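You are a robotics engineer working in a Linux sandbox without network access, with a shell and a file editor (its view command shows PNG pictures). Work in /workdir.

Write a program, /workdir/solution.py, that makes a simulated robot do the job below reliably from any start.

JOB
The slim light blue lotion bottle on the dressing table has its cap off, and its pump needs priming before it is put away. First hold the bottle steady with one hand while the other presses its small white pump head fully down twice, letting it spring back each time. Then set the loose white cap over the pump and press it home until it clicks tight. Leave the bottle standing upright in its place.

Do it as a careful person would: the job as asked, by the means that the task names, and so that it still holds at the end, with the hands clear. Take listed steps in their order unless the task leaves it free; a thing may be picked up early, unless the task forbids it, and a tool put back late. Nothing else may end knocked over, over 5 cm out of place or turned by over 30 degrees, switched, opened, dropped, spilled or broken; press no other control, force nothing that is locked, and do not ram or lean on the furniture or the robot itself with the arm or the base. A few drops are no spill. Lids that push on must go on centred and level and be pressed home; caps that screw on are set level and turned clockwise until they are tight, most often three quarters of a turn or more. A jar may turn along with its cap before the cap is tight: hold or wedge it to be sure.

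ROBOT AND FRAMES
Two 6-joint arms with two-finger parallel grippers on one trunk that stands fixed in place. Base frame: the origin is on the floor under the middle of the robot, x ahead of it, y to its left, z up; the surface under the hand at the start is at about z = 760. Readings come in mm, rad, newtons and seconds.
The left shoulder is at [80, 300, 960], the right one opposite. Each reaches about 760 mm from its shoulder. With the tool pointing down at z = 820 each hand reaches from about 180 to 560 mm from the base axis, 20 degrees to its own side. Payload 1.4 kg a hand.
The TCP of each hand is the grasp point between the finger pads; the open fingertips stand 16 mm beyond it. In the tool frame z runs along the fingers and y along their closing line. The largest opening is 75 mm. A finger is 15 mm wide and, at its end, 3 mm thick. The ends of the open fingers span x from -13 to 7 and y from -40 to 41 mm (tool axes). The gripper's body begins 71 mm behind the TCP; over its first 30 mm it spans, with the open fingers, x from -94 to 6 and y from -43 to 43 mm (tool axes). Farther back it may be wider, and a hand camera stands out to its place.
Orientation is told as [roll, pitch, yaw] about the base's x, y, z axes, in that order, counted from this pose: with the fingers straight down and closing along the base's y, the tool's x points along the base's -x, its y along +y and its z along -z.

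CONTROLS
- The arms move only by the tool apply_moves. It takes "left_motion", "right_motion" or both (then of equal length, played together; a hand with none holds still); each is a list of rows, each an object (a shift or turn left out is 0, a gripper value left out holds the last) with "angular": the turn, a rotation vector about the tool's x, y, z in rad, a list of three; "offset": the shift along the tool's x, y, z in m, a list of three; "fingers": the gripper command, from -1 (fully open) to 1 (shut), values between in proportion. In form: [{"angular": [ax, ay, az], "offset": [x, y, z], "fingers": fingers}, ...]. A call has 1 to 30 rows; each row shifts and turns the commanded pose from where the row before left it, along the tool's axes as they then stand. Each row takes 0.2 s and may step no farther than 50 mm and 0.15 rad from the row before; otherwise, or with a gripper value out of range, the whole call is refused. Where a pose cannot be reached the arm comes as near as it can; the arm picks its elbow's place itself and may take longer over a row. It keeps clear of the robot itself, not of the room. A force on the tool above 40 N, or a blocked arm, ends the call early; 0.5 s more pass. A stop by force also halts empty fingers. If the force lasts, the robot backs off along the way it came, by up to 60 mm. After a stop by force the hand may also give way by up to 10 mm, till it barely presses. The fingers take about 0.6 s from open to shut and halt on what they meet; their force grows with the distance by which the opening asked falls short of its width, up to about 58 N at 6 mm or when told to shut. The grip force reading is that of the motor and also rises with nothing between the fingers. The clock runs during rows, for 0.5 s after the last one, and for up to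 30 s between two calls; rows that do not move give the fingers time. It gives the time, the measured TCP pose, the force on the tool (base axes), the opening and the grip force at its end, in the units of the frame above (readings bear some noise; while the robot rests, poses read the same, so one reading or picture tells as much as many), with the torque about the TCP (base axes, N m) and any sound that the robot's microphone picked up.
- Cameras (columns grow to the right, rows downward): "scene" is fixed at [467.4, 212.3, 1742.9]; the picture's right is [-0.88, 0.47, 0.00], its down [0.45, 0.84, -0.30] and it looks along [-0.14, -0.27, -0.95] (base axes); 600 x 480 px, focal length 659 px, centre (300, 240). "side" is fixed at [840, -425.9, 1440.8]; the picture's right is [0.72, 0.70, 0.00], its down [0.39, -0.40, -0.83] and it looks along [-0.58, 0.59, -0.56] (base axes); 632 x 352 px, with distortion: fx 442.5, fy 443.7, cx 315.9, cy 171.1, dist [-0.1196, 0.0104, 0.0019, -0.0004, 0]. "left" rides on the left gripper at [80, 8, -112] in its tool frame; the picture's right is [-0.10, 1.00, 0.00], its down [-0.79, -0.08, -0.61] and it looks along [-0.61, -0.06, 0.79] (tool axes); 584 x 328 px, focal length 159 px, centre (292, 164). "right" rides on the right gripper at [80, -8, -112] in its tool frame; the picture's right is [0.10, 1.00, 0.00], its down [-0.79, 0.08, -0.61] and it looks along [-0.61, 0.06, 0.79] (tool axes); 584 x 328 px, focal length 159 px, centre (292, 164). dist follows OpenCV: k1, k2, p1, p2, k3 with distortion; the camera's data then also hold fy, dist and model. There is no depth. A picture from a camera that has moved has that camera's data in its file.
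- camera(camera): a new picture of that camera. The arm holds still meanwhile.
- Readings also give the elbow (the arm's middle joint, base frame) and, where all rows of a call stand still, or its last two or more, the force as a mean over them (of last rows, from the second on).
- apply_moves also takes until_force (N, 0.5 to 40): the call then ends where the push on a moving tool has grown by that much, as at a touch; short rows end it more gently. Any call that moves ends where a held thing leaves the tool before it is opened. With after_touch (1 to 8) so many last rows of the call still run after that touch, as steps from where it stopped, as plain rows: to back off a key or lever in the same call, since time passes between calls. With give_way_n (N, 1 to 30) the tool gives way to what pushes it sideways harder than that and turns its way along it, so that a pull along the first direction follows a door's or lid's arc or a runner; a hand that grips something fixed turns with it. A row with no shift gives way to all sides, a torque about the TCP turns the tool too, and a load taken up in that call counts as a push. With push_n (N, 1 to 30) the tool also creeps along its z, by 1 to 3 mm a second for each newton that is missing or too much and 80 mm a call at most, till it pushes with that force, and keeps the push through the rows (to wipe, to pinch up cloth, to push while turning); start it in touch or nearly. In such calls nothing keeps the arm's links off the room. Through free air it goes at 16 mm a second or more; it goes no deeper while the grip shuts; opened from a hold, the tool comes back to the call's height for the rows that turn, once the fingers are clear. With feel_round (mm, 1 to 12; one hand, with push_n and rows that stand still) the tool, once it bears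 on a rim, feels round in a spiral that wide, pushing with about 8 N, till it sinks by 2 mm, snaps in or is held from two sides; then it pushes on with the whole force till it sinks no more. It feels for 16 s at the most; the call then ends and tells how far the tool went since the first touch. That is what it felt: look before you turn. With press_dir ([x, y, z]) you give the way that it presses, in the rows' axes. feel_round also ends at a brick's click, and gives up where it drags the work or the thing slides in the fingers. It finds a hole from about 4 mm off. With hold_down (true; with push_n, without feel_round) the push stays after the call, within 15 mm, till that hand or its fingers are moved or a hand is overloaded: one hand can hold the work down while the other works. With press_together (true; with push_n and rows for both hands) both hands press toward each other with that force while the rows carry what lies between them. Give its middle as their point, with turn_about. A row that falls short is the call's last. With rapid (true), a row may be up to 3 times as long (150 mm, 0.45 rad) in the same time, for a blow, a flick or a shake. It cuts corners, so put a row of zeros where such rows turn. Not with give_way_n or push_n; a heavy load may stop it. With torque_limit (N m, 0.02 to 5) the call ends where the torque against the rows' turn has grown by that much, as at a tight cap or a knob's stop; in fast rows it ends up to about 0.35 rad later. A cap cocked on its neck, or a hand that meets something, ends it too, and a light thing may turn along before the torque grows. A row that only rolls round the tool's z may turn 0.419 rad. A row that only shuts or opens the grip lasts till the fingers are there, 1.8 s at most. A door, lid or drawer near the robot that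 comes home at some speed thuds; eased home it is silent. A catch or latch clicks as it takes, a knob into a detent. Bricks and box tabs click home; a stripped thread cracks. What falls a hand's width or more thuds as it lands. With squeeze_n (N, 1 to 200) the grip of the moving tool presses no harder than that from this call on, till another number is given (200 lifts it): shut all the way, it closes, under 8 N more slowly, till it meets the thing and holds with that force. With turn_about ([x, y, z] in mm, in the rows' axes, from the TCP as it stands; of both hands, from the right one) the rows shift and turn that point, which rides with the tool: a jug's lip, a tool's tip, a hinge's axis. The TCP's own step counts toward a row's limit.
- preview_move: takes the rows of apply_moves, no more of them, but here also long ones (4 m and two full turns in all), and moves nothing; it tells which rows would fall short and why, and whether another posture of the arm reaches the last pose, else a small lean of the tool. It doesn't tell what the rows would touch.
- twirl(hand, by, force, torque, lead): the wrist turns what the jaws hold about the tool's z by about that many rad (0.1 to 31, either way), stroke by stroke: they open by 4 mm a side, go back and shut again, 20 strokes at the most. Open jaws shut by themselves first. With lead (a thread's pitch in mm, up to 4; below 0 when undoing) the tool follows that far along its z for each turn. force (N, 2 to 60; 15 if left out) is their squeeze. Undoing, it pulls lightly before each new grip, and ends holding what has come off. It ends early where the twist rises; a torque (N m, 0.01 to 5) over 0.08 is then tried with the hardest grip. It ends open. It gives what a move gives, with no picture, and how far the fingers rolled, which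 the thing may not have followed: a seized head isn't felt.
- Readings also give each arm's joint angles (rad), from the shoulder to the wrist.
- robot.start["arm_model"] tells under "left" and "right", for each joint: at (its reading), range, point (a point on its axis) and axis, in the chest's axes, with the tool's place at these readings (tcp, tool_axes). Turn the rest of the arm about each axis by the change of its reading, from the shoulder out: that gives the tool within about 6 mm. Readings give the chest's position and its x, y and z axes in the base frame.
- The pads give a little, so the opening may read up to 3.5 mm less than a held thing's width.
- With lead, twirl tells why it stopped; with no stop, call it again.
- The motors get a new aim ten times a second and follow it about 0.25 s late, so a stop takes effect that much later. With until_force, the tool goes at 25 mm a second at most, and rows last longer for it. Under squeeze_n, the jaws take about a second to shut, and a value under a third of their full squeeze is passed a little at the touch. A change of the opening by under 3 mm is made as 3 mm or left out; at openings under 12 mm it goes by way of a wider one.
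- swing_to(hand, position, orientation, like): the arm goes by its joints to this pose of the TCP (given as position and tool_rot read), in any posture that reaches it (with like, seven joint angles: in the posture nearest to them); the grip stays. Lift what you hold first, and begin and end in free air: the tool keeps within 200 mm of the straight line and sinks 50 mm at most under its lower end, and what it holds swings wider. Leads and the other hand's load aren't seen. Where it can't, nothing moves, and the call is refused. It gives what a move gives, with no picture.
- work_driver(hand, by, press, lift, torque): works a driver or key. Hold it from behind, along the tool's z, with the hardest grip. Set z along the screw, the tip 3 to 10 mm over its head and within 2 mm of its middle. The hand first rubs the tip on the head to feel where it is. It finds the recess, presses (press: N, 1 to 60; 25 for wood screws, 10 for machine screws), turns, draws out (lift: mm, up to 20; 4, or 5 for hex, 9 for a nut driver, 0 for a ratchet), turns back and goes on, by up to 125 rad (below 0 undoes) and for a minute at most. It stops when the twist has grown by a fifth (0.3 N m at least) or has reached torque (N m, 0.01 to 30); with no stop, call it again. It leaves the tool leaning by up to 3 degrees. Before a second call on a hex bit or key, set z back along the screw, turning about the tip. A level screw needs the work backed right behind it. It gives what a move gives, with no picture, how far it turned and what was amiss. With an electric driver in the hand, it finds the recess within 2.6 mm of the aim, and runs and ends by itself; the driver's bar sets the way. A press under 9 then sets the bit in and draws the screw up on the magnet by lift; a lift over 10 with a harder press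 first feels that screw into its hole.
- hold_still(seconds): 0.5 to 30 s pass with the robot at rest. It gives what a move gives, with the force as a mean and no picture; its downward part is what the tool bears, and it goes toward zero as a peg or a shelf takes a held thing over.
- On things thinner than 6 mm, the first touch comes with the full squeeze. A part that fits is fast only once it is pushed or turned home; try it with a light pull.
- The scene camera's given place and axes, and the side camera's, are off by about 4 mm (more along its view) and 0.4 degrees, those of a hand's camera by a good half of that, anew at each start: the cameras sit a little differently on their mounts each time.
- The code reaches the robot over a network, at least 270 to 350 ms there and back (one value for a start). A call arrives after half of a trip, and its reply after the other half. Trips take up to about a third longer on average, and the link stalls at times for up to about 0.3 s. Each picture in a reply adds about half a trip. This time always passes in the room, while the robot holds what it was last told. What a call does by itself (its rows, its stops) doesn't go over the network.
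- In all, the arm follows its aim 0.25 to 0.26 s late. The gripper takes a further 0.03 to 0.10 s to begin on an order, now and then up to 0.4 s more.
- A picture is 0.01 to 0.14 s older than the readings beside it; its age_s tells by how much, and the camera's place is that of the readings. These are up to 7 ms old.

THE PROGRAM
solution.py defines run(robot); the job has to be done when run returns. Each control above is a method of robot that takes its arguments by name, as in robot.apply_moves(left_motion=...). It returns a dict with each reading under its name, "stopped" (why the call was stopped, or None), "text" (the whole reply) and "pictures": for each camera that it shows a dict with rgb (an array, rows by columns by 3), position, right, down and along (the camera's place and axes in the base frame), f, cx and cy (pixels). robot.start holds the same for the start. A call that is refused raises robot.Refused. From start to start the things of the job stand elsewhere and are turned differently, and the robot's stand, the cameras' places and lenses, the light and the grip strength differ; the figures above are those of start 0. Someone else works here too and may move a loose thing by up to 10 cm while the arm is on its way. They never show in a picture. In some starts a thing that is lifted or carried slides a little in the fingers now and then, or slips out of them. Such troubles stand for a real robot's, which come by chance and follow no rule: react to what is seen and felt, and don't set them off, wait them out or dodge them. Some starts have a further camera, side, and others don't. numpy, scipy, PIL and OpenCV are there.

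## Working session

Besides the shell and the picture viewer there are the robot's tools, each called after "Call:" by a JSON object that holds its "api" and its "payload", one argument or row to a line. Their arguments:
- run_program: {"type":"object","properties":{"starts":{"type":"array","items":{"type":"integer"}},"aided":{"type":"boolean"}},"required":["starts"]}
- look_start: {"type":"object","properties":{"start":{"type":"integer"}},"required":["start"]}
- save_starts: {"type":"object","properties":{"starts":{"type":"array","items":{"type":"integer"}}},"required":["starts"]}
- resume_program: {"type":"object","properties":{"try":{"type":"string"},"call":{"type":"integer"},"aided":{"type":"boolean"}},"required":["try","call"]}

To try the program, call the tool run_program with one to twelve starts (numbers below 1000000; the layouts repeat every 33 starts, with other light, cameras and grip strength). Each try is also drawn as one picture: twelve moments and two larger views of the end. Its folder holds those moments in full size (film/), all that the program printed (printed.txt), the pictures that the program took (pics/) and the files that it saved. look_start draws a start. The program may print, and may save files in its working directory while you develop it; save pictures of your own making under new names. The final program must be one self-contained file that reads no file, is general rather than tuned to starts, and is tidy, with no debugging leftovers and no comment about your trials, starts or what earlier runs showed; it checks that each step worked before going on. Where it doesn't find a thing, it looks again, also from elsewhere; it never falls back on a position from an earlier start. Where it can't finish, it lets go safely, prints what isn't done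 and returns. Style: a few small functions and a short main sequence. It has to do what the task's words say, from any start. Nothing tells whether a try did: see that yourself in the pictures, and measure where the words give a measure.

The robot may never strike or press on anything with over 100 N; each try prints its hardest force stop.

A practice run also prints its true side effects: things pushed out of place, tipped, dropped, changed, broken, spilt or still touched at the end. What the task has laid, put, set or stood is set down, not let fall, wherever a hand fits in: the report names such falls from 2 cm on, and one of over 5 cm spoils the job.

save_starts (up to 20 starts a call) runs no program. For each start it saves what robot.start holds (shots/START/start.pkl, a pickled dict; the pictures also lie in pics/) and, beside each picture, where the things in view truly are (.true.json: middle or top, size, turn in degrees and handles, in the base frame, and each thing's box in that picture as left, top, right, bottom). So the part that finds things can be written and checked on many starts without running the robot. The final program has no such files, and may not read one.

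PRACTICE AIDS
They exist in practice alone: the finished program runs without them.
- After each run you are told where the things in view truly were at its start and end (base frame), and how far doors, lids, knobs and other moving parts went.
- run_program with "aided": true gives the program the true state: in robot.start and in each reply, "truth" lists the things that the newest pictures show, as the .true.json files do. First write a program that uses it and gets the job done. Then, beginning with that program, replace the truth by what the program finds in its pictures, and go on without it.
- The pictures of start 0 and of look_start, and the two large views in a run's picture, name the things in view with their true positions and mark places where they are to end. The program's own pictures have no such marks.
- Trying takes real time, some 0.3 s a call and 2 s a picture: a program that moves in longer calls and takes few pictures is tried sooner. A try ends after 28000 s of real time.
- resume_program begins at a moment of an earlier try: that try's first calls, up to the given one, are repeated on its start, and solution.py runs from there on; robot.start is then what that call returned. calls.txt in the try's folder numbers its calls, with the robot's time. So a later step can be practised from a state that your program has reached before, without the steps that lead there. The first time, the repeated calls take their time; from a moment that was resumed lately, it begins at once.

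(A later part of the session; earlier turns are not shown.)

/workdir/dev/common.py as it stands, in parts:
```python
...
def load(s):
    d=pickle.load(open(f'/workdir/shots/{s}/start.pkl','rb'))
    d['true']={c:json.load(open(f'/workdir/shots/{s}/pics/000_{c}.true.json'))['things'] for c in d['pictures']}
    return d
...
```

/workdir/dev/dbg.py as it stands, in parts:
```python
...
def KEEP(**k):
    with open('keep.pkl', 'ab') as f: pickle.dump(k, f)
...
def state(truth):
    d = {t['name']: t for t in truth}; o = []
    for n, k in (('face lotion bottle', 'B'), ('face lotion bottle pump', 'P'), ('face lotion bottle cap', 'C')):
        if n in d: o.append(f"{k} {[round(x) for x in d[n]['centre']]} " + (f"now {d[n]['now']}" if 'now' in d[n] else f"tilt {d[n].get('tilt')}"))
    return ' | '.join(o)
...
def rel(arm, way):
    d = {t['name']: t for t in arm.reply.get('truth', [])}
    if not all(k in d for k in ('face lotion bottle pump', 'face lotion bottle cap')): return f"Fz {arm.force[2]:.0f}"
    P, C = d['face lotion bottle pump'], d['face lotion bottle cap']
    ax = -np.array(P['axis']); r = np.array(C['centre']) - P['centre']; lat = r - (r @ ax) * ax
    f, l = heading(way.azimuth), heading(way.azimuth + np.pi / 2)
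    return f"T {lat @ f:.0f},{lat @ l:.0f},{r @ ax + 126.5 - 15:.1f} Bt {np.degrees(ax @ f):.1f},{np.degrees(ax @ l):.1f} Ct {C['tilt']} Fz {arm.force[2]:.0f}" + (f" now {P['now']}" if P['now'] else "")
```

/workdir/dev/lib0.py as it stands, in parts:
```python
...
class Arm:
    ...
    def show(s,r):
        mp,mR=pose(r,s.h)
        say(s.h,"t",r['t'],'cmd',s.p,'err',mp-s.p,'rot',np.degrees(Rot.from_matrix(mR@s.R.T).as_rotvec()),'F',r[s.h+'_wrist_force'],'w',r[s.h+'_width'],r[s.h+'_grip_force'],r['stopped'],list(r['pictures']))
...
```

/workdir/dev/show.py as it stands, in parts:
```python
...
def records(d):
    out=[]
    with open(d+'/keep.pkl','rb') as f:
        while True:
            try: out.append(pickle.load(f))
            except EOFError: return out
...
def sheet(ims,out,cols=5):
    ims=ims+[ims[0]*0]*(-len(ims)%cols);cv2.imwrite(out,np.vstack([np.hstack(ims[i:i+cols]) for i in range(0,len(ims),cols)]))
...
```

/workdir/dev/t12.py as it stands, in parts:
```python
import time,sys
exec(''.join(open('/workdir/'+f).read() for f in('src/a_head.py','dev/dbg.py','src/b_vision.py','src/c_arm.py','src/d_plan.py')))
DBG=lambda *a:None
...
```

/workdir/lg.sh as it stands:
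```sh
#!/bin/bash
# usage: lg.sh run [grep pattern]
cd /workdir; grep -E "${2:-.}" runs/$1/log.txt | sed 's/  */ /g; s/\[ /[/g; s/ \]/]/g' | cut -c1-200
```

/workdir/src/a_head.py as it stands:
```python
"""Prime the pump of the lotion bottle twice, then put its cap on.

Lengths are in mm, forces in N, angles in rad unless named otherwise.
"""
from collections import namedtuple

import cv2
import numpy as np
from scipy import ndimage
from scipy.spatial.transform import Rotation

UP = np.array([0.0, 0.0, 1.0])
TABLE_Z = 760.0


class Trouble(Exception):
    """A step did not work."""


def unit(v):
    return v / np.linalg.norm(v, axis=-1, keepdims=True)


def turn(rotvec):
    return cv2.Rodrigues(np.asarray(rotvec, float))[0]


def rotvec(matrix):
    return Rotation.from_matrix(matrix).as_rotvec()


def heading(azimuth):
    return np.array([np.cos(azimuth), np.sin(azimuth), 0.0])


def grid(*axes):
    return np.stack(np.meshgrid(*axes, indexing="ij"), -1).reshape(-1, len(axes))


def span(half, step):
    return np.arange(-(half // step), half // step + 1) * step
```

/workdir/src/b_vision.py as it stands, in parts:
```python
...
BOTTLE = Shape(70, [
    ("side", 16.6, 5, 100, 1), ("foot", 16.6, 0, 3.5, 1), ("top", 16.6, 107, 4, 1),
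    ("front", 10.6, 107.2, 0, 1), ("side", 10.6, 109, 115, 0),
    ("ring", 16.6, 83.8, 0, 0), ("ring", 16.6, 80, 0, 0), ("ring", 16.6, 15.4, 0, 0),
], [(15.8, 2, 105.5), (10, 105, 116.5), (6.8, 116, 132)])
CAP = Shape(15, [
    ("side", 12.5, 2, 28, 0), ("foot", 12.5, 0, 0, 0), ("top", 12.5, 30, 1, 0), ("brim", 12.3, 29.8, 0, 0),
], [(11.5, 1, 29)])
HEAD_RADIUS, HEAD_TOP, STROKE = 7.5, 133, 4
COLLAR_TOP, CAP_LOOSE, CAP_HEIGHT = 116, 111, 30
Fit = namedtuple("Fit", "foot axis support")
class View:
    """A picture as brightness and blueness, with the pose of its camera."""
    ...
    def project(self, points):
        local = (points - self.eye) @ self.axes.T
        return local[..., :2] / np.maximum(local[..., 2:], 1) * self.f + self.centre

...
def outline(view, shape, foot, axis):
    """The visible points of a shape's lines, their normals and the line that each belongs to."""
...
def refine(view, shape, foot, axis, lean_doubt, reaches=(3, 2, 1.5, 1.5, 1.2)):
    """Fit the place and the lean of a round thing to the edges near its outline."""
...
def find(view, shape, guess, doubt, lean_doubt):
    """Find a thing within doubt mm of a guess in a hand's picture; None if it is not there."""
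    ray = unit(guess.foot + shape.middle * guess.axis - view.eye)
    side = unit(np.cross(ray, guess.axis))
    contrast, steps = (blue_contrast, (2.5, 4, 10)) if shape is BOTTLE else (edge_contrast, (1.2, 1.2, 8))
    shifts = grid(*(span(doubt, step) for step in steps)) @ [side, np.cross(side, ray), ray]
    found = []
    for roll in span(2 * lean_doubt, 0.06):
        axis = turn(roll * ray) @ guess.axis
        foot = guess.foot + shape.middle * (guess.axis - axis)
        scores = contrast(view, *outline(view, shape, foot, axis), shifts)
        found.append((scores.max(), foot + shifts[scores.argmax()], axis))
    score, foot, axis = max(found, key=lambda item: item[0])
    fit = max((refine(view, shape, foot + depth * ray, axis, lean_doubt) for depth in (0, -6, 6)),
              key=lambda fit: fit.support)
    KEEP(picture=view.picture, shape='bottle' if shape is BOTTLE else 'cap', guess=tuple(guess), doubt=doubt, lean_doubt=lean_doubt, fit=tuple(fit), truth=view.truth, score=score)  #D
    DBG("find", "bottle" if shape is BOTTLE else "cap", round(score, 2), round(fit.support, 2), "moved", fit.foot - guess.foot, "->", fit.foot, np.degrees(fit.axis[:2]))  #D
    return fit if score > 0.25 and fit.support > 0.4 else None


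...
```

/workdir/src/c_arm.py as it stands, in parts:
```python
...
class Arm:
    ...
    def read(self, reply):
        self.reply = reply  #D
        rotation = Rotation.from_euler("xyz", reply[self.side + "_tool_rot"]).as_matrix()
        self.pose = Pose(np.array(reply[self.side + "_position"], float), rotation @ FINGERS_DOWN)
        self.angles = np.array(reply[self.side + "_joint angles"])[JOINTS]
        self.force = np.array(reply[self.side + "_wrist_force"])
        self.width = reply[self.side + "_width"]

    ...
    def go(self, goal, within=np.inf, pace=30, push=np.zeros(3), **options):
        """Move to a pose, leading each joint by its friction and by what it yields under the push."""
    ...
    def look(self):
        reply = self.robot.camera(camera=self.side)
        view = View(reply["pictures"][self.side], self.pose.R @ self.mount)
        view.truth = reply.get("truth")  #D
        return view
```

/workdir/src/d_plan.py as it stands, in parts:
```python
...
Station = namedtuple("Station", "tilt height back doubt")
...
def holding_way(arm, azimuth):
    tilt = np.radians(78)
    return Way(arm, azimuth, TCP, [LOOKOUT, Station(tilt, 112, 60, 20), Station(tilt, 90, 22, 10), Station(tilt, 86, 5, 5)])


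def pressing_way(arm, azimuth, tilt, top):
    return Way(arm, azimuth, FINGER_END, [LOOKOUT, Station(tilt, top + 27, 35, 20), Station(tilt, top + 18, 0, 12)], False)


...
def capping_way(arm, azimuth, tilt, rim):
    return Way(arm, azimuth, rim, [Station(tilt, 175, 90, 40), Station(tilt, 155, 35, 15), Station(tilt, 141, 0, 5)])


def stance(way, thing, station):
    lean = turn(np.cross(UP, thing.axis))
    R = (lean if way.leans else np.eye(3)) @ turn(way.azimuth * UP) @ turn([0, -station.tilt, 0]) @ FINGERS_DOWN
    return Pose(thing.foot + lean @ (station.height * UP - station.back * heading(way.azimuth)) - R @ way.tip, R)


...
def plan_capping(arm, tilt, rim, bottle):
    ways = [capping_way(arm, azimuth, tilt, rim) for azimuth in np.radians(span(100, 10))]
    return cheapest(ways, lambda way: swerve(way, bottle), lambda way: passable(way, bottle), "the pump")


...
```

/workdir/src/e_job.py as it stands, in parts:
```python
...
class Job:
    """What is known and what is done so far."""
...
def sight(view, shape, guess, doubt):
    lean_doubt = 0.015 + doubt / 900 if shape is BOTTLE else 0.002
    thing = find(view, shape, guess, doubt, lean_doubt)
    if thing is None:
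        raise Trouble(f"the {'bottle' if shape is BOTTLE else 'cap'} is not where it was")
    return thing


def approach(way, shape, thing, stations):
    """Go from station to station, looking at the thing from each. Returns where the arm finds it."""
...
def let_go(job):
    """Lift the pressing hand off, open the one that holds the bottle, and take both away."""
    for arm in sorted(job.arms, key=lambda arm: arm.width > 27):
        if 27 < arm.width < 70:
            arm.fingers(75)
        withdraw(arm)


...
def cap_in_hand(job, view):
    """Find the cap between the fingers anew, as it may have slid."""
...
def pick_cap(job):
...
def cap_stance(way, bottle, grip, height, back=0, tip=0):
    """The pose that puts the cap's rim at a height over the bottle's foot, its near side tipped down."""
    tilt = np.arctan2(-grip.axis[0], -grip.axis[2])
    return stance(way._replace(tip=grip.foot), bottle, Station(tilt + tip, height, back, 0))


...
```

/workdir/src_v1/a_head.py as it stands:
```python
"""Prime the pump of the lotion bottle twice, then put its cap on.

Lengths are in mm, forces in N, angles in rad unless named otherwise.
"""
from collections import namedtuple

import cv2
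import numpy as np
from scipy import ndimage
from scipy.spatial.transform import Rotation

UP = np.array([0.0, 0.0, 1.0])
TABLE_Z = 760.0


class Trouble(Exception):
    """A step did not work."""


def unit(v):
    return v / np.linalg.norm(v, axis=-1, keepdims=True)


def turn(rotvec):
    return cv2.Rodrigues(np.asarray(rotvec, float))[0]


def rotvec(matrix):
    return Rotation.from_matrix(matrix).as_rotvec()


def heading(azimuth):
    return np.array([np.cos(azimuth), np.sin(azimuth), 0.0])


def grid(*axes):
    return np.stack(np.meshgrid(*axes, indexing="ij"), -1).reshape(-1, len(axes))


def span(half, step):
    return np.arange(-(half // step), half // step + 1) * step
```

View /workdir/runs/021_start20/film.png

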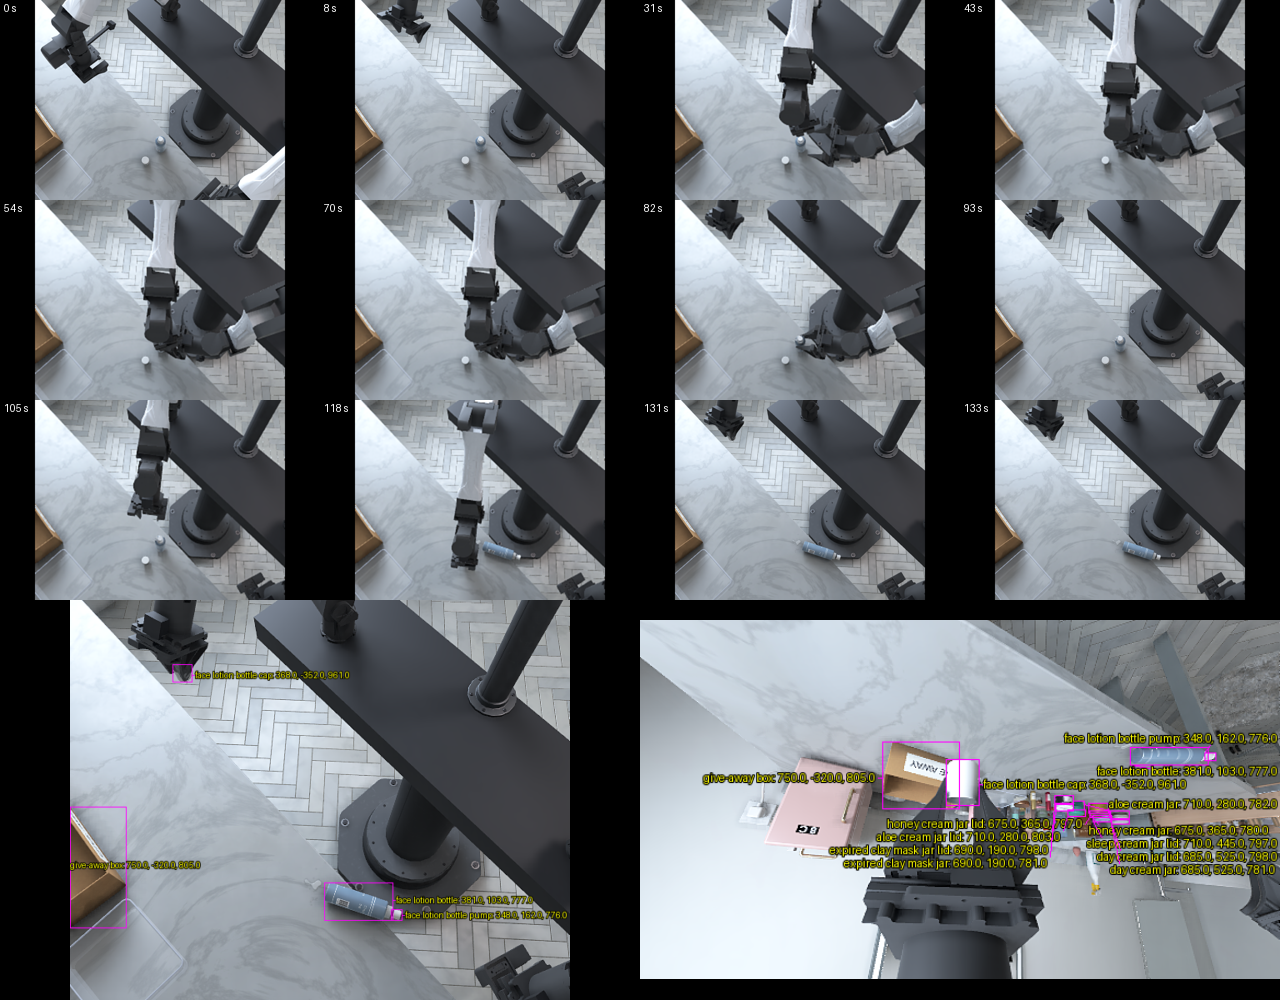

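```bash
cd /workdir; cat dev/t15.py; cat dev/show.py; for r in 021_start7 021_start27; do echo == $r; python3 - <<EOF
import re
last=None
for i,l in enumerate(open('runs/$r/log.txt')):
    m=re.search(r'B \[(\d+), (-?\d+), (\d+)\]',l)
    if l.startswith(('PLAN','TROUBLE','STROKE','SEAT')): print('   ',l.strip()[:40])
    if m:
        p=tuple(map(int,m.groups()[:2]))
        if last is None or abs(p[0]-last[0])+abs(p[1]-last[1])>3:
            print(i,p,l[:60].strip()); last=p
EOF
done
```

```text
import sys
exec(open('/workdir/dev/show.py').read().split("if __name__")[0])
R=[r for r in records(sys.argv[1]) if r.get('shape')=='bottle']
idx=list(map(int,sys.argv[2:]))
print(len(R),[(i,r['doubt']) for i,r in enumerate(R)])
ims=[]
for i in idx:
    r=R[i];v=View(r['picture']);foot,axis,sup=r['fit']
    c=v.project(foot+118*axis);z=4;size=260
    M=np.array([[-z,0,size/2+z*c[0]],[0,-z,size/2+z*c[1]]],float)
    im=cv2.warpAffine(np.ascontiguousarray(r['picture']['rgb'][...,::-1]),M,(size,size),flags=cv2.INTER_CUBIC)
    im=np.clip(255*(im/np.percentile(im,99.5))**0.7,0,255).astype(np.uint8)
    cv2.putText(im,f"{i} {sup:.2f}",(3,13),0,0.45,(0,255,255),1);ims.append(im)
sheet(ims,'/tmp/m.png',5)
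# usage: show.py rundir [indices] : draws the kept fits
import sys,pickle
exec(open('/workdir/src/a_head.py').read()+open('/workdir/src/b_vision.py').read())
def records(d):
    out=[]
    with open(d+'/keep.pkl','rb') as f:
        while True:
            try: out.append(pickle.load(f))
            except EOFError: return out
def tile(pic,items,label='',size=300,Z=None):
    v=View(pic);P=[v.project(outline(v,sh,f[0],f[1])[0]) for sh,f in items];A=np.vstack(P)
    A=A[v.shows(A)] if v.shows(A).any() else A
    c=(A.min(0)+A.max(0))/2;half=max((A.max(0)-A.min(0)).max()*0.62,25);z=size/2/half
    sg=-1 if pic['rgb'].shape[0]<340 else 1
    M=np.array([[sg*z,0,size/2-sg*z*c[0]],[0,sg*z,size/2-sg*z*c[1]]])
    im=cv2.warpAffine(np.ascontiguousarray(pic['rgb'][...,::-1]),M,(size,size),flags=cv2.INTER_CUBIC)
    for p in np.vstack(P): cv2.circle(im,tuple(np.round(M@np.r_[p,1]).astype(int)),0,(0,0,255),-1)
    cv2.putText(im,label,(3,13),0,0.45,(0,255,255),1);return im
def sheet(ims,out,cols=5):
    ims=ims+[ims[0]*0]*(-len(ims)%cols);cv2.imwrite(out,np.vstack([np.hstack(ims[i:i+cols]) for i in range(0,len(ims),cols)]))
if __name__=='__main__':
    R=[r for r in records(sys.argv[1]) if 'fit' in r];idx=list(map(int,sys.argv[2:])) or range(len(R))
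    sheet([tile(R[i]['picture'],[(BOTTLE if R[i]['shape']=='bottle' else CAP,R[i]['fit'])],f"{i} {R[i]['fit'][2]:.2f}") for i in idx],'/tmp/m.png')
== 021_start7
2 (550, 9) go left [394.7 299.5 945. ] err [0.3 0.2 1.2] F [ 1.5  0.1 -
    PLAN hold right [ 65. -55.  34.]
    STROKE 130.0 0.09 -0.29 0.08 27.4
    STROKE 130.0 0.09 -0.31 0.08 26.2
    PLAN pick left [-30.  42.]
    PLAN cap [-30.   43.1]
130 (554, 7) go left [551.8  15.5 888.3] err [ 2.  -0.9  0.6] F [-5.3  2.
132 (556, 5) go left [553.9  14.3 886.2] err [-0.6  0.8 -3.5] F [0.6 0.1
134 (558, 3) go left [553.   14.8 886.2] err [-3.3  1.8 -3.2] F [2.  0.
    SEAT 114.9 [-4.4  5.3  0.2] T -7,3,115.5
140 (561, 1) go left [554.6  14.2 916.1] err [-0.   0.1  2.4] F [-1.6  0.
170 (565, -2) go left [564.4   3.8 885.9] err [-0.5 -0.1 -3.2] F [-4.6  3.
    SEAT 114.9 [-2.9  1.7  0.1] T -4,-0,115.
178 (568, -4) go left [564.5   3.7 915.8] err [0.6 1.5 3.8] F [-4.   2.1 -
205 (571, -6) go left [570.1   2.7 888.1] err [ 1.8 -3.   0.7] F [-9.9  5.
207 (573, -8) go left [572.    1.5 886. ] err [-0.1 -0.4 -3.1] F [-9.8  5.
    SEAT 115.0 [-5.   4.8  0.2] T -7,2,115.5
    SEAT 112.3 [-1.4  0.7  0.1] T -1,-0,109.
258 (574, -11) go left [571.6  -0.9 923. ] err [-0.4  1.1  0.8] F [ 1.1 -2.
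    PLAN hold left [-70.  50.  38.]
286 (571, -12) go right [567.4 -11.8 939.2] err [2.3 1.4 6.2] F [3.8 2.5 1.
    TROUBLE the fingertip does not settle ov
320 (568, -15) go right [567.1 -13.9 945.9] err [ 3.3 -0.6 10.3] F [8.6 5.1
    PLAN hold left [-65.  55.  38.]
354 (566, -17) go right [564.4 -13.  939.6] err [ 1.7 -0.3 -4. ] F [3.6 1.5
== 021_start27
2 (601, 32) go left [396.8 301.  945. ] err [ 1.  -0.9  1.5] F [-0.4  0.
    PLAN hold right [ 65. -55.  44.]
    STROKE 130.75 0.07 -0.21 0.06 21.9
64 (599, 35) go left [597.8  33.8 917.5] err [-1.7 -0.9 -5.4] F [-12.9
    STROKE 131.25 0.13 -0.18 0.09 21.5
    TROUBLE the pump head did not go down
    PLAN hold right [ 65. -55.  44.]
    STROKE 131.0 0.09 -0.29 0.1 23.6
    PLAN pick left [-30.  50.]
    PLAN cap [-30.   52.9]
192 (604, 33) go left [600.2  36.2 898.3] err [ 1.3 -0.1 -0.6] F [-4.5  3.
196 (606, 31) go left [601.9  35.2 896.4] err [-1.6  0.7 -2.3] F [0.5 0.9
    SEAT 114.7 [-3.   3.2 -0. ] T -7,2,115.5
233 (611, 28) go left [605.3  29.9 899.3] err [ 2.6 -0.8  0.8] F [-4.   1.
    SEAT 114.3 [-5.8  1.2 -0. ] T -8,-1,115.
243 (617, 24) go left [606.8  29.2 927.9] err [ 1.9 -0.2  2.8] F [ 3.4 -1.
276 (621, 23) go left [616.8  26.4 898.9] err [ 2.8 -0.6  0.9] F [-5.3  2.
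280 (624, 22) go left [618.5  25.4 897.1] err [-1.7  0.6 -1.4] F [-3.4  0.
    SEAT 114.1 [-4.8  3.4 -0. ] T -7,0,115.5
316 (630, 18) go left [623.5  20.5 898.6] err [ 1.  -0.1  0.3] F [-2.6  2.
    SEAT 114.3 [-3.8  1.5 -0. ] T -7,-0,115.
326 (625, 22) go left [625.3  19.7 928.3] err [-1.2  0.3  2.2] F [-3.5  1.
    TROUBLE the cap does not go over the col
    PLAN cap [-30.   55.1]
369 (628, 19) go left [624.7  22.3 894.8] err [ 2.1 -0.7 -3. ] F [-3.5  1.
373 (631, 18) go left [626.5  21.3 892.9] err [-1.3  0.8 -5.2] F [-6.8  2.
    SEAT 114.3 [-3.4  2.4  0. ] T -7,0,115.5
379 (625, 22) go left [626.3  21.2 922.4] err [ 1.3 -0.1  1.8] F [ 3.8 -1.
410 (629, 20) go left [623.7  20.4 899.2] err [ 1.  -0.  -1.2] F [-5.8  2.
    SEAT 114.7 [-4.6  1.1 -0. ] T -7,-2,115.
420 (626, 22) go left [625.7  19.3 927.1] err [-0.8  0.2 -0.5] F [ 1.1 -0.
440 (623, 23) go left [621.7  26.1 904.9] err [-0.5  0.2  3.6] F [ 5.9 -2.
447 (627, 21) go left [626.9  23.  898. ] err [ 2.7 -0.8 -1. ] F [-6.1  3.
449 (630, 22) go left [629.4  21.6 895.9] err [-0.2  0.7 -3. ] F [-9.   4.
    SEAT 114.5 [-0.9  1.  -0. ] T -4,0,115.5
457 (626, 24) go left [629.   23.5 926.2] err [-0.  -1.5  1.8] F [ 0.   0.
480 (622, 23) go left [619.6  25.1 901.6] err [-0.2 -0.5  2.5] F [ 8.8 -4.
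487 (627, 21) go left [624.8  22.  894.6] err [ 1.1 -0.  -2.5] F [-3.7  0.
    SEAT 113.6 [-0.7  0.5  0. ] T -2,-0,114.
    TROUBLE there is no way to reach the bot
```

```bash
cd /workdir; python3 dev/t15.py runs/021_start7 0 | cut -c1-900; n=$(python3 - <<EOF
exec(open('/workdir/dev/show.py').read().split("if __name__")[0])
print(len([r for r in records('runs/021_start7') if r.get('shape')=='bottle']))
EOF
); echo $n; python3 dev/t15.py runs/021_start7 $(seq $((n-20)) $((n-1))) >/dev/null
```

```text
64 [(0, 40), (1, 20), (2, 40), (3, 20), (4, 12), (5, 10), (6, 5), (7, 5), (8, 8), (9, 5), (10, 8), (11, 5), (12, 5), (13, 5), (14, 5), (15, 5), (16, 5), (17, 40), (18, 40), (19, 15), (20, 6), (21, 6), (22, 6), (23, 8), (24, 6), (25, 6), (26, 6), (27, 8), (28, 6), (29, 6), (30, 6), (31, 8), (32, 6), (33, 6), (34, 6), (35, 8), (36, 40), (37, 20), (38, 40), (39, 20), (40, 12), (41, 10), (42, 5), (43, 5), (44, 5), (45, 8), (46, 5), (47, 8), (48, 5), (49, 8), (50, 5), (51, 8), (52, 5), (53, 40), (54, 20), (55, 40), (56, 20), (57, 12), (58, 10), (59, 5), (60, 5), (61, 5), (62, 8), (63, 5)]
64
```

View /tmp/m.png

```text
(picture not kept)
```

```bash
cd /workdir; ls runs/021_start27/film | head -20; python3 - <<'EOF'
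import cv2,numpy as np,glob
a=cv2.imread('start0/pics/000_side.png')
fs=sorted(glob.glob('runs/021_start27/film/*'))
ims=[cv2.imread(f) for f in fs]
print([i.shape for i in ims][:3], a.shape)
import pickle
s=pickle.load(open('shots/0/start.pkl','rb'))
r=s['pictures']['side']['rgb'][...,::-1]
r=np.clip(255*(r/255.)**0.6,0,255).astype(np.uint8)
b=cv2.resize(r,None,fx=1.6,fy=1.6,interpolation=cv2.INTER_CUBIC)
c=np.clip(255*(ims[1]/255.)**0.6,0,255).astype(np.uint8)
c=cv2.resize(c,(int(c.shape[1]*b.shape[0]/c.shape[0]),b.shape[0]),interpolation=cv2.INTER_CUBIC)
cv2.imwrite('/tmp/m.png',np.hstack([b,c]))
EOF
```

```text
00_0s.png
01_18s.png
02_54s.png
03_81s.png
04_103s.png
05_146s.png
06_177s.png
07_245s.png
08_309s.png
09_378s.png
10_511s.png
11_515s.png
[(400, 640, 3), (400, 640, 3), (400, 640, 3)] (352, 632, 3)
```

View /tmp/m.png

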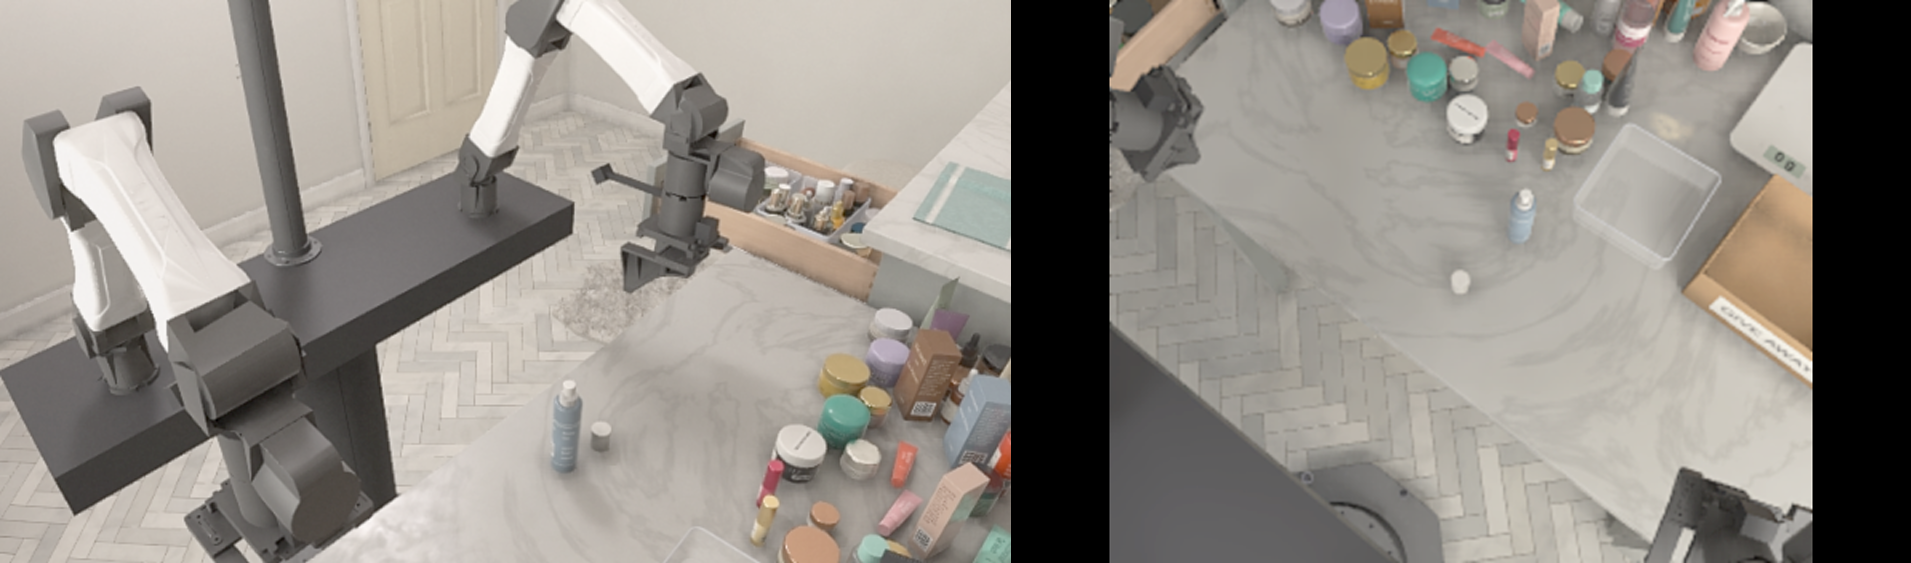

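```bash
cd /workdir; cat dev/t12.py | head -30; cat > dev/t17.py <<'EOF'
src=''.join(open('/workdir/src/'+f).read() for f in ('a_head.py','b_vision.py','c_arm.py','d_plan.py'))
exec(src)
from scipy.spatial import cKDTree
def pts(w):
    z, across, outward, side = grid(np.linspace(16, -50, 24), np.linspace(0, 1, 24), [0, 0.5, 1], [-1, 1]).T
    x = 8 + across * (np.interp(z, [-50, -32, 16], [-94, -50, -6]) - 8)
    y = side * (w/2 + outward * np.interp(z, [-50, 16], [25, 4]))
    return np.vstack([np.c_[x, y, z], grid(np.linspace(-94, 6, 20), span(45, 5), [-60,-71,-85,-100]),grid(np.arange(0, 101, 10), span(18, 18), [-120])])
b=Fit(np.zeros(3),UP,1)
def W(way,st,w):
    p=stance(way,b,st);return p.p+pts(w)@p.R.T
for ap in (105,120,135,150):
    h=holding_way(None,0);H=cKDTree(W(h,h.stations[-1],33));Ho=cKDTree(W(h,h.stations[-1],75))
    o=[]
    for t in (28,44):
        p=pressing_way(None,np.radians(ap),np.radians(t),133);P=W(p,Station(np.radians(t),129,0,0),0);o.append((H.query(P)[0].min(),Ho.query(W(p,p.stations[-1],0))[0].min()))
    for t in (34,42,52,64):
        rim=turn([0,np.radians(t),0]).T@np.array([0,0,23.]);rim=np.array([23*np.sin(np.radians(t)),0,23*np.cos(np.radians(t))])
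        p=capping_way(None,np.radians(ap),np.radians(t),rim);P=W(p,Station(np.radians(t),107,0,0),25);o.append((H.query(P)[0].min(),Ho.query(P)[0].min()))
    print(ap,np.round(o).astype(int).tolist())
EOF
python3 dev/t17.py
```

```text
import time,sys
exec(''.join(open('/workdir/'+f).read() for f in('src/a_head.py','dev/dbg.py','src/b_vision.py','src/c_arm.py','src/d_plan.py')))
DBG=lambda *a:None
from common import load,truth
class Rb: pass
for s in range(33):
    d=load(s);r=Rb();r.start=d;arms=[Arm(r,x) for x in('left','right')]
    b,c=(Fit(np.r_[truth(d,n)['centre'][:2],760],UP,1) for n in('face lotion bottle','face lotion bottle cap'))
    t=time.time();D=lambda x:round(np.degrees(x))
    try:
        h,p=plan_pressing(arms,b,133,c);o=f"hold {h.arm.side[0]} {D(h.azimuth)} ({swerve(h,b):.0f}) press {D(p.azimuth)} ({swerve(p,b):.0f}) th {D(p.stations[-1].tilt)}"
    except Trouble as e: o=str(e)
    t1=time.time()
    try:
        w=plan_picking(arms,b,c);o+=f" | pick {w.arm.side[0]} {D(w.azimuth)} ({swerve(w,c):.0f}) th {D(w.stations[-1].tilt)} room {clearance(w,c,BOTTLE,b):.0f}"
    except Trouble as e: o+=str(e)
    print(s,b.foot[:2],c.foot[:2],o)
105 [[8, 23], [11, 17], [1, 1], [1, 2], [1, 1], [1, 0]]
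120 [[7, 22], [16, 28], [1, 3], [1, 8], [1, 8], [1, 6]]
135 [[11, 20], [16, 30], [1, 2], [1, 9], [1, 13], [1, 11]]
150 [[13, 20], [16, 31], [0, 3], [1, 12], [1, 16], [1, 15]]
```

```bash
cd /workdir; cat > dev/t18.py <<'EOF'
# usage: t18.py run [pair indices] : cap and bottle fits that share a picture
import sys
exec(open('/workdir/dev/show.py').read().split("if __name__")[0])
R=[r for r in records(sys.argv[1]) if 'fit' in r]
pairs=[(a,b) for a,b in zip(R,R[1:]) if a['shape']=='bottle' and b['shape']=='cap' and np.array_equal(a['picture']['rgb'],b['picture']['rgb'])]
print(len(pairs))
ims=[]
for i in map(int,sys.argv[2:]):
    a,b=pairs[i];v=View(a['picture']);foot,axis,sup=a['fit']
    c=v.project(foot+124*axis);z=4.2;size=300
    M=np.array([[-z,0,size/2+z*c[0]],[0,-z,size/2+z*c[1]]],float)
    im=cv2.warpAffine(np.ascontiguousarray(a['picture']['rgb'][...,::-1]),M,(size,size),flags=cv2.INTER_CUBIC)
    for sh,r,col in((BOTTLE,a,(0,0,255)),(CAP,b,(0,200,0))):
        for p in v.project(outline(v,sh,*r['fit'][:2])[0]): cv2.circle(im,tuple(map(int,np.round(M@np.r_[p,1]))),1,col,-1)
    cv2.putText(im,f"{i} {sup:.2f} {b['fit'][2]:.2f} z {(b['fit'][0]-foot)@axis:.1f}",(3,13),0,0.45,(0,255,255),1);ims.append(im)
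sheet(ims,'/tmp/m.png',5)
EOF
python3 dev/t18.py runs/021_start7 0 2 3 7 15; cp /tmp/m.png /tmp/m1.png; python3 dev/t18.py runs/021_start27 0 2 3 18 31;  cp /tmp/m.png /tmp/m2.png; python3 dev/t18.py runs/021_start5 0 2 3 7 31; python3 -c "
import cv2,numpy as np
cv2.imwrite('/tmp/m.png',np.vstack([cv2.imread(f) for f in('/tmp/m1.png','/tmp/m2.png','/tmp/m.png')]))"
```

```text
16
32
32
```

View /tmp/m.png

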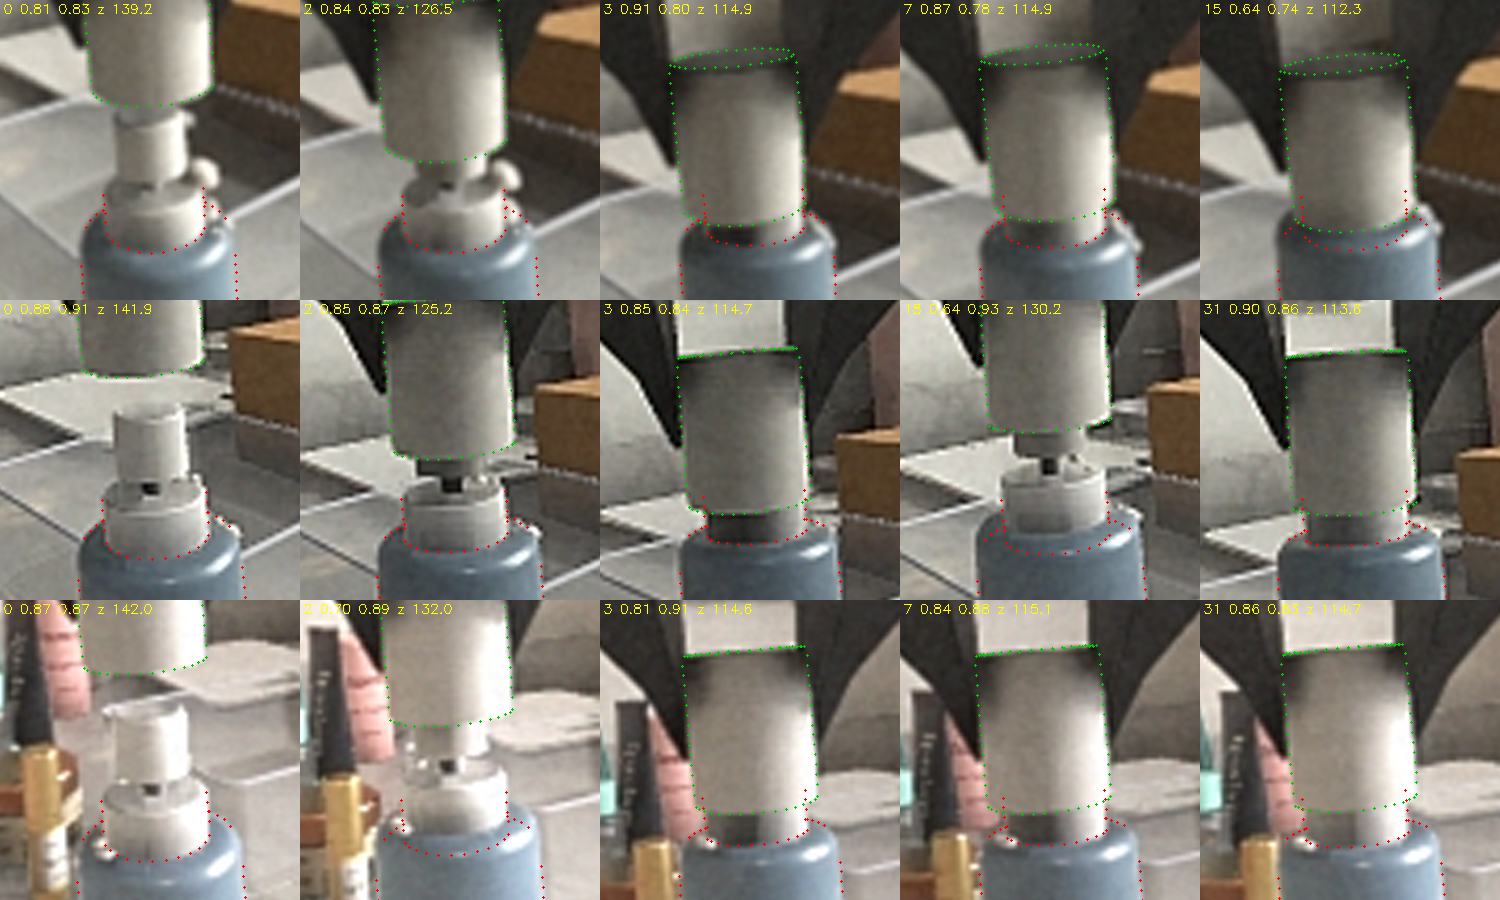

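```bash
cd /workdir; cat > dev/t19.py <<'EOF'
import sys,glob,time
exec(open('/workdir/dev/show.py').read().split("if __name__")[0])
DBG=lambda *a:None;KEEP=lambda **k:None
np.set_printoptions(precision=1,suppress=True)
n=0;t=time.time();gain=[]
for d in sys.argv[1:]:
    R=[r for r in records(d) if r.get('shape')=='bottle']
    for i,r in enumerate(R):
        v=View(r['picture']);v.truth=None;old=Fit(*r['fit'])
        new=find(v,BOTTLE,Fit(*r['guess']),r['doubt'],r['lean_doubt']);n+=1
        if new is None: continue
        top=(new.foot+120*new.axis)-(old.foot+120*old.axis)
        ray=unit(old.foot+120*old.axis-v.eye)
        if np.linalg.norm(top)>1.5: print(d[-7:],i,r['doubt'],f"{old.support:.2f}->{new.support:.2f} ray {top@ray:.1f} up {(top-(top@ray)*ray)[2]:.1f}")
print(n,(time.time()-t)/n)
EOF
python3 - <<'EOF'
p='/workdir/src/b_vision.py';s=open(p).read()
s=s.replace("""    fit = max((refine(view, shape, foot + depth * ray, axis, lean_doubt) for depth in (0, -6, 6)),
              key=lambda fit: fit.support)
""","""    starts = foot + grid([0, -6, 6], [0, -4, 4] if shape is BOTTLE else [0]) @ [ray, axis]
    fit = max((refine(view, shape, start, axis, lean_doubt) for start in starts), key=lambda fit: fit.support)
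""")
open(p,'w').write(s)
EOF
python3 dev/t19.py runs/020_start0 runs/021_start7 runs/021_start5
```

```text
_start0 4 12 0.61->0.70 ray -7.4 up -1.1
_start0 6 5 0.56->0.79 ray -0.7 up 2.9
_start0 9 8 0.55->0.65 ray -22.4 up 0.6
_start0 11 8 0.57->0.62 ray 1.1 up -2.2
_start0 22 6 0.64->0.75 ray 1.4 up 2.4
_start0 23 6 0.63->0.78 ray 0.6 up 3.1
_start0 24 8 0.61->0.80 ray -2.2 up 4.1
_start0 33 8 0.66->0.67 ray -2.2 up 0.0
_start7 10 8 0.62->0.67 ray -11.4 up 4.2
_start7 24 6 0.57->0.65 ray -0.9 up 1.9
_start7 35 8 0.64->0.82 ray -1.6 up 3.3
_start7 39 20 0.75->0.85 ray 0.7 up 2.6
_start7 40 12 0.72->0.80 ray 1.0 up 2.3
_start7 47 8 0.62->0.66 ray -0.3 up 2.7
_start7 49 8 0.57->0.63 ray -1.1 up 2.8
_start7 51 8 0.58->0.59 ray 5.1 up -5.3
_start7 62 8 0.61->0.73 ray -0.0 up 2.3
_start5 5 10 0.54->0.84 ray -0.4 up 3.0
_start5 11 8 0.59->0.61 ray 3.3 up -3.5
_start5 14 5 0.63->0.81 ray 2.4 up 2.0
_start5 21 10 0.54->0.80 ray -6.3 up 4.3
_start5 39 6 0.70->0.86 ray -1.2 up 3.5
_start5 45 6 0.65->0.86 ray -1.6 up 3.2
_start5 60 6 0.67->0.89 ray -1.2 up 3.2
_start5 67 6 0.68->0.89 ray -1.5 up 3.2
172 0.16039137230363004
```

```bash
cd /workdir; for r in 020_start0 021_start7 021_start27 021_start5; do echo $r; ./lg.sh $r '^GRIP' | head -17 | sed 's/GRIP //' | tr '\n' ';'; echo; done
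```

```text
020_start0
[14.2 -2.3 16.8] 50.1 0.84;[16.9 -0.8 13.6] 51.8 0.91;[17.3 -0.9 13.8] 52.4 0.93;[17.1 -0.5 13.7] 52.4 0.86;[16.3 -0.7 14.8] 52.6 0.84;
021_start7
[14.7 -0.5 13.8] 43.1 0.8;[16. -0.7 13.9] 43.2 0.83;[15.9 -0.9 14.1] 43.2 0.82;[16.4 -0.9 13.8] 42.9 0.83;[16.9 -0.6 13.2] 43.6 0.8;[15.7 -0.7 14.6] 43.4 0.8;[15.8 -0.7 13.7] 43.2 0.64;[16.2 -0.6 13.4] 43.5 0.87;[16.2 -0.1 13.3] 43.2 0.78;[16.8 -0.8 13.1] 43.3 0.74;[16. -0.8 13.8] 43.5 0.83;[16. -1. 13.3] 43.5 0.83;[17. -0.6 13.1] 43.6 0.78;[16.4 -1.2 14.1] 43.4 0.83;[16.1 -0.4 13.5] 43.3 0.79;[16.3 -0.9 13.3] 43.1 0.82;[16.7 -1.8 12.7] 43.2 0.74;
021_start27
[20.4 -0.5 12.9] 52.9 0.95;[20.3 -0.4 12.5] 52.7 0.91;[20.6 -0.5 12.8] 52.9 0.92;[19.9 -0.4 12.4] 52.7 0.87;[20.4 -0.1 12.2] 53.4 0.84;[20.6 0. 12.3] 53.9 0.95;[21. 0.3 11.7] 54.6 0.89;[21. -0.4 12.] 54.7 0.92;[21.4 -0.3 12.3] 55.3 0.89;[20.7 -0.3 12.6] 54.1 0.92;[20.7 -0.3 11.6] 54.3 0.93;[20.5 -0.4 12.6] 54.7 0.97;[21. 0.1 11.4] 55.4 0.88;[20.4 -0.2 11.8] 55.4 0.88;[21.3 -0.1 11.8] 55.6 0.95;[21. 0.2 11.7] 55.3 0.89;[20.8 0.3 11.5] 55.1 0.89;
021_start5
[18.9 -0.8 10.5] 51.3 0.89;[18.7 -0.2 11.1] 52.1 0.87;[18.6 0.1 12.2] 52.2 0.8;[18.7 -0.2 11.4] 52.2 0.89;[18.3 -0.4 11.6] 51.8 0.91;[18.8 0.2 11.4] 51.7 0.88;[18.4 -0.2 11.6] 51.6 0.83;[18.4 -0.1 11.7] 51.7 0.89;[18.7 0.1 11.4] 52.2 0.88;[18.7 0.4 11.7] 52.1 0.88;[18.4 -0.1 11.8] 52.1 0.91;[18.1 0.1 11.8] 52.0 0.86;[18.9 0. 11.3] 52.0 0.86;[18.6 0.1 11.3] 52.1 0.84;[17.8 0.1 11.5] 52.0 0.84;[18.3 0. 11.7] 51.9 0.92;[18.5 0.1 11.2] 52.0 0.89;
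```

```bash
cd /workdir; python3 - <<'EOF'
p='/workdir/src/b_vision.py';s=open(p).read()
s=s.replace("COLLAR_TOP, CAP_LOOSE, CAP_HEIGHT = 116, 111, 30","COLLAR_TOP, CAP_LOOSE, CAP_HEIGHT = 114.5, 109, 30")
open(p,'w').write(s)
EOF
cat > src/x_hook.py <<'EOF'


def see_rim(job, way, bottle):
    view = job.carrier.look()
    bottle = sight(view, BOTTLE, bottle, 6)
    frame = turn(np.cross(UP, bottle.axis)) @ turn(way.azimuth * UP)
    return bottle, (cap_in_hand(job, view).foot - bottle.foot) @ frame


def line_up(job, way, bottle, height, back, tip, within):
    for _ in range(4):
        job.carrier.go(cap_stance(way, bottle, job.grip, height, back, tip), within=within, pace=6)
        bottle, rim = see_rim(job, way, bottle)
        DBG("ALIGN V", rim, rel(job.carrier, way))
        if np.linalg.norm((rim - [-back, 0, height]) * [0.4, 1, 1]) < within:
            break
    return bottle


def run(robot):
    job = Job(robot)
    let_go(job)
    pick_cap(job)
    arm = job.carrier
    way = plan_capping(arm, np.arctan2(-job.grip.axis[0], -job.grip.axis[2]), job.grip.foot, job.bottle)
    bottle = approach(way, BOTTLE, job.bottle, way.stations[:2])
    for k in range(9):
        deg, z, back = ((18, 1.3, 4), (24, 2, 4), (12, 0.8, 3))[k % 3]
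        tip = np.radians(deg)
        bottle = line_up(job, way, bottle, HEAD_TOP + 8, back, tip, 5)
        bottle = line_up(job, way, bottle, COLLAR_TOP + 8, back, tip, 3)
        bottle = line_up(job, way, bottle, COLLAR_TOP + z, back, tip, 1.1)
        for height, b, t, push in ((COLLAR_TOP + z - 0.5, -back, tip, 0), (COLLAR_TOP - 3, -back - 1, tip, 1), (CAP_LOOSE, -back, 0, 2)):
            arm.go(cap_stance(way, bottle, job.grip, height, b, t), pace=3, push=-push * bottle.axis)
            DBG("HOOK", rel(arm, way))
        bottle, rim = see_rim(job, way, bottle)
        DBG("SEAT", deg, rim, rel(arm, way), state(arm.reply['truth'])[:22])
        if arm.snapped: break
        arm.go(cap_stance(way, bottle, job.grip, COLLAR_TOP + 10), pace=4)
EOF
./mk.sh src/d_plan.py src/e_job.py src/x_hook.py
```

```text
(no output)
```

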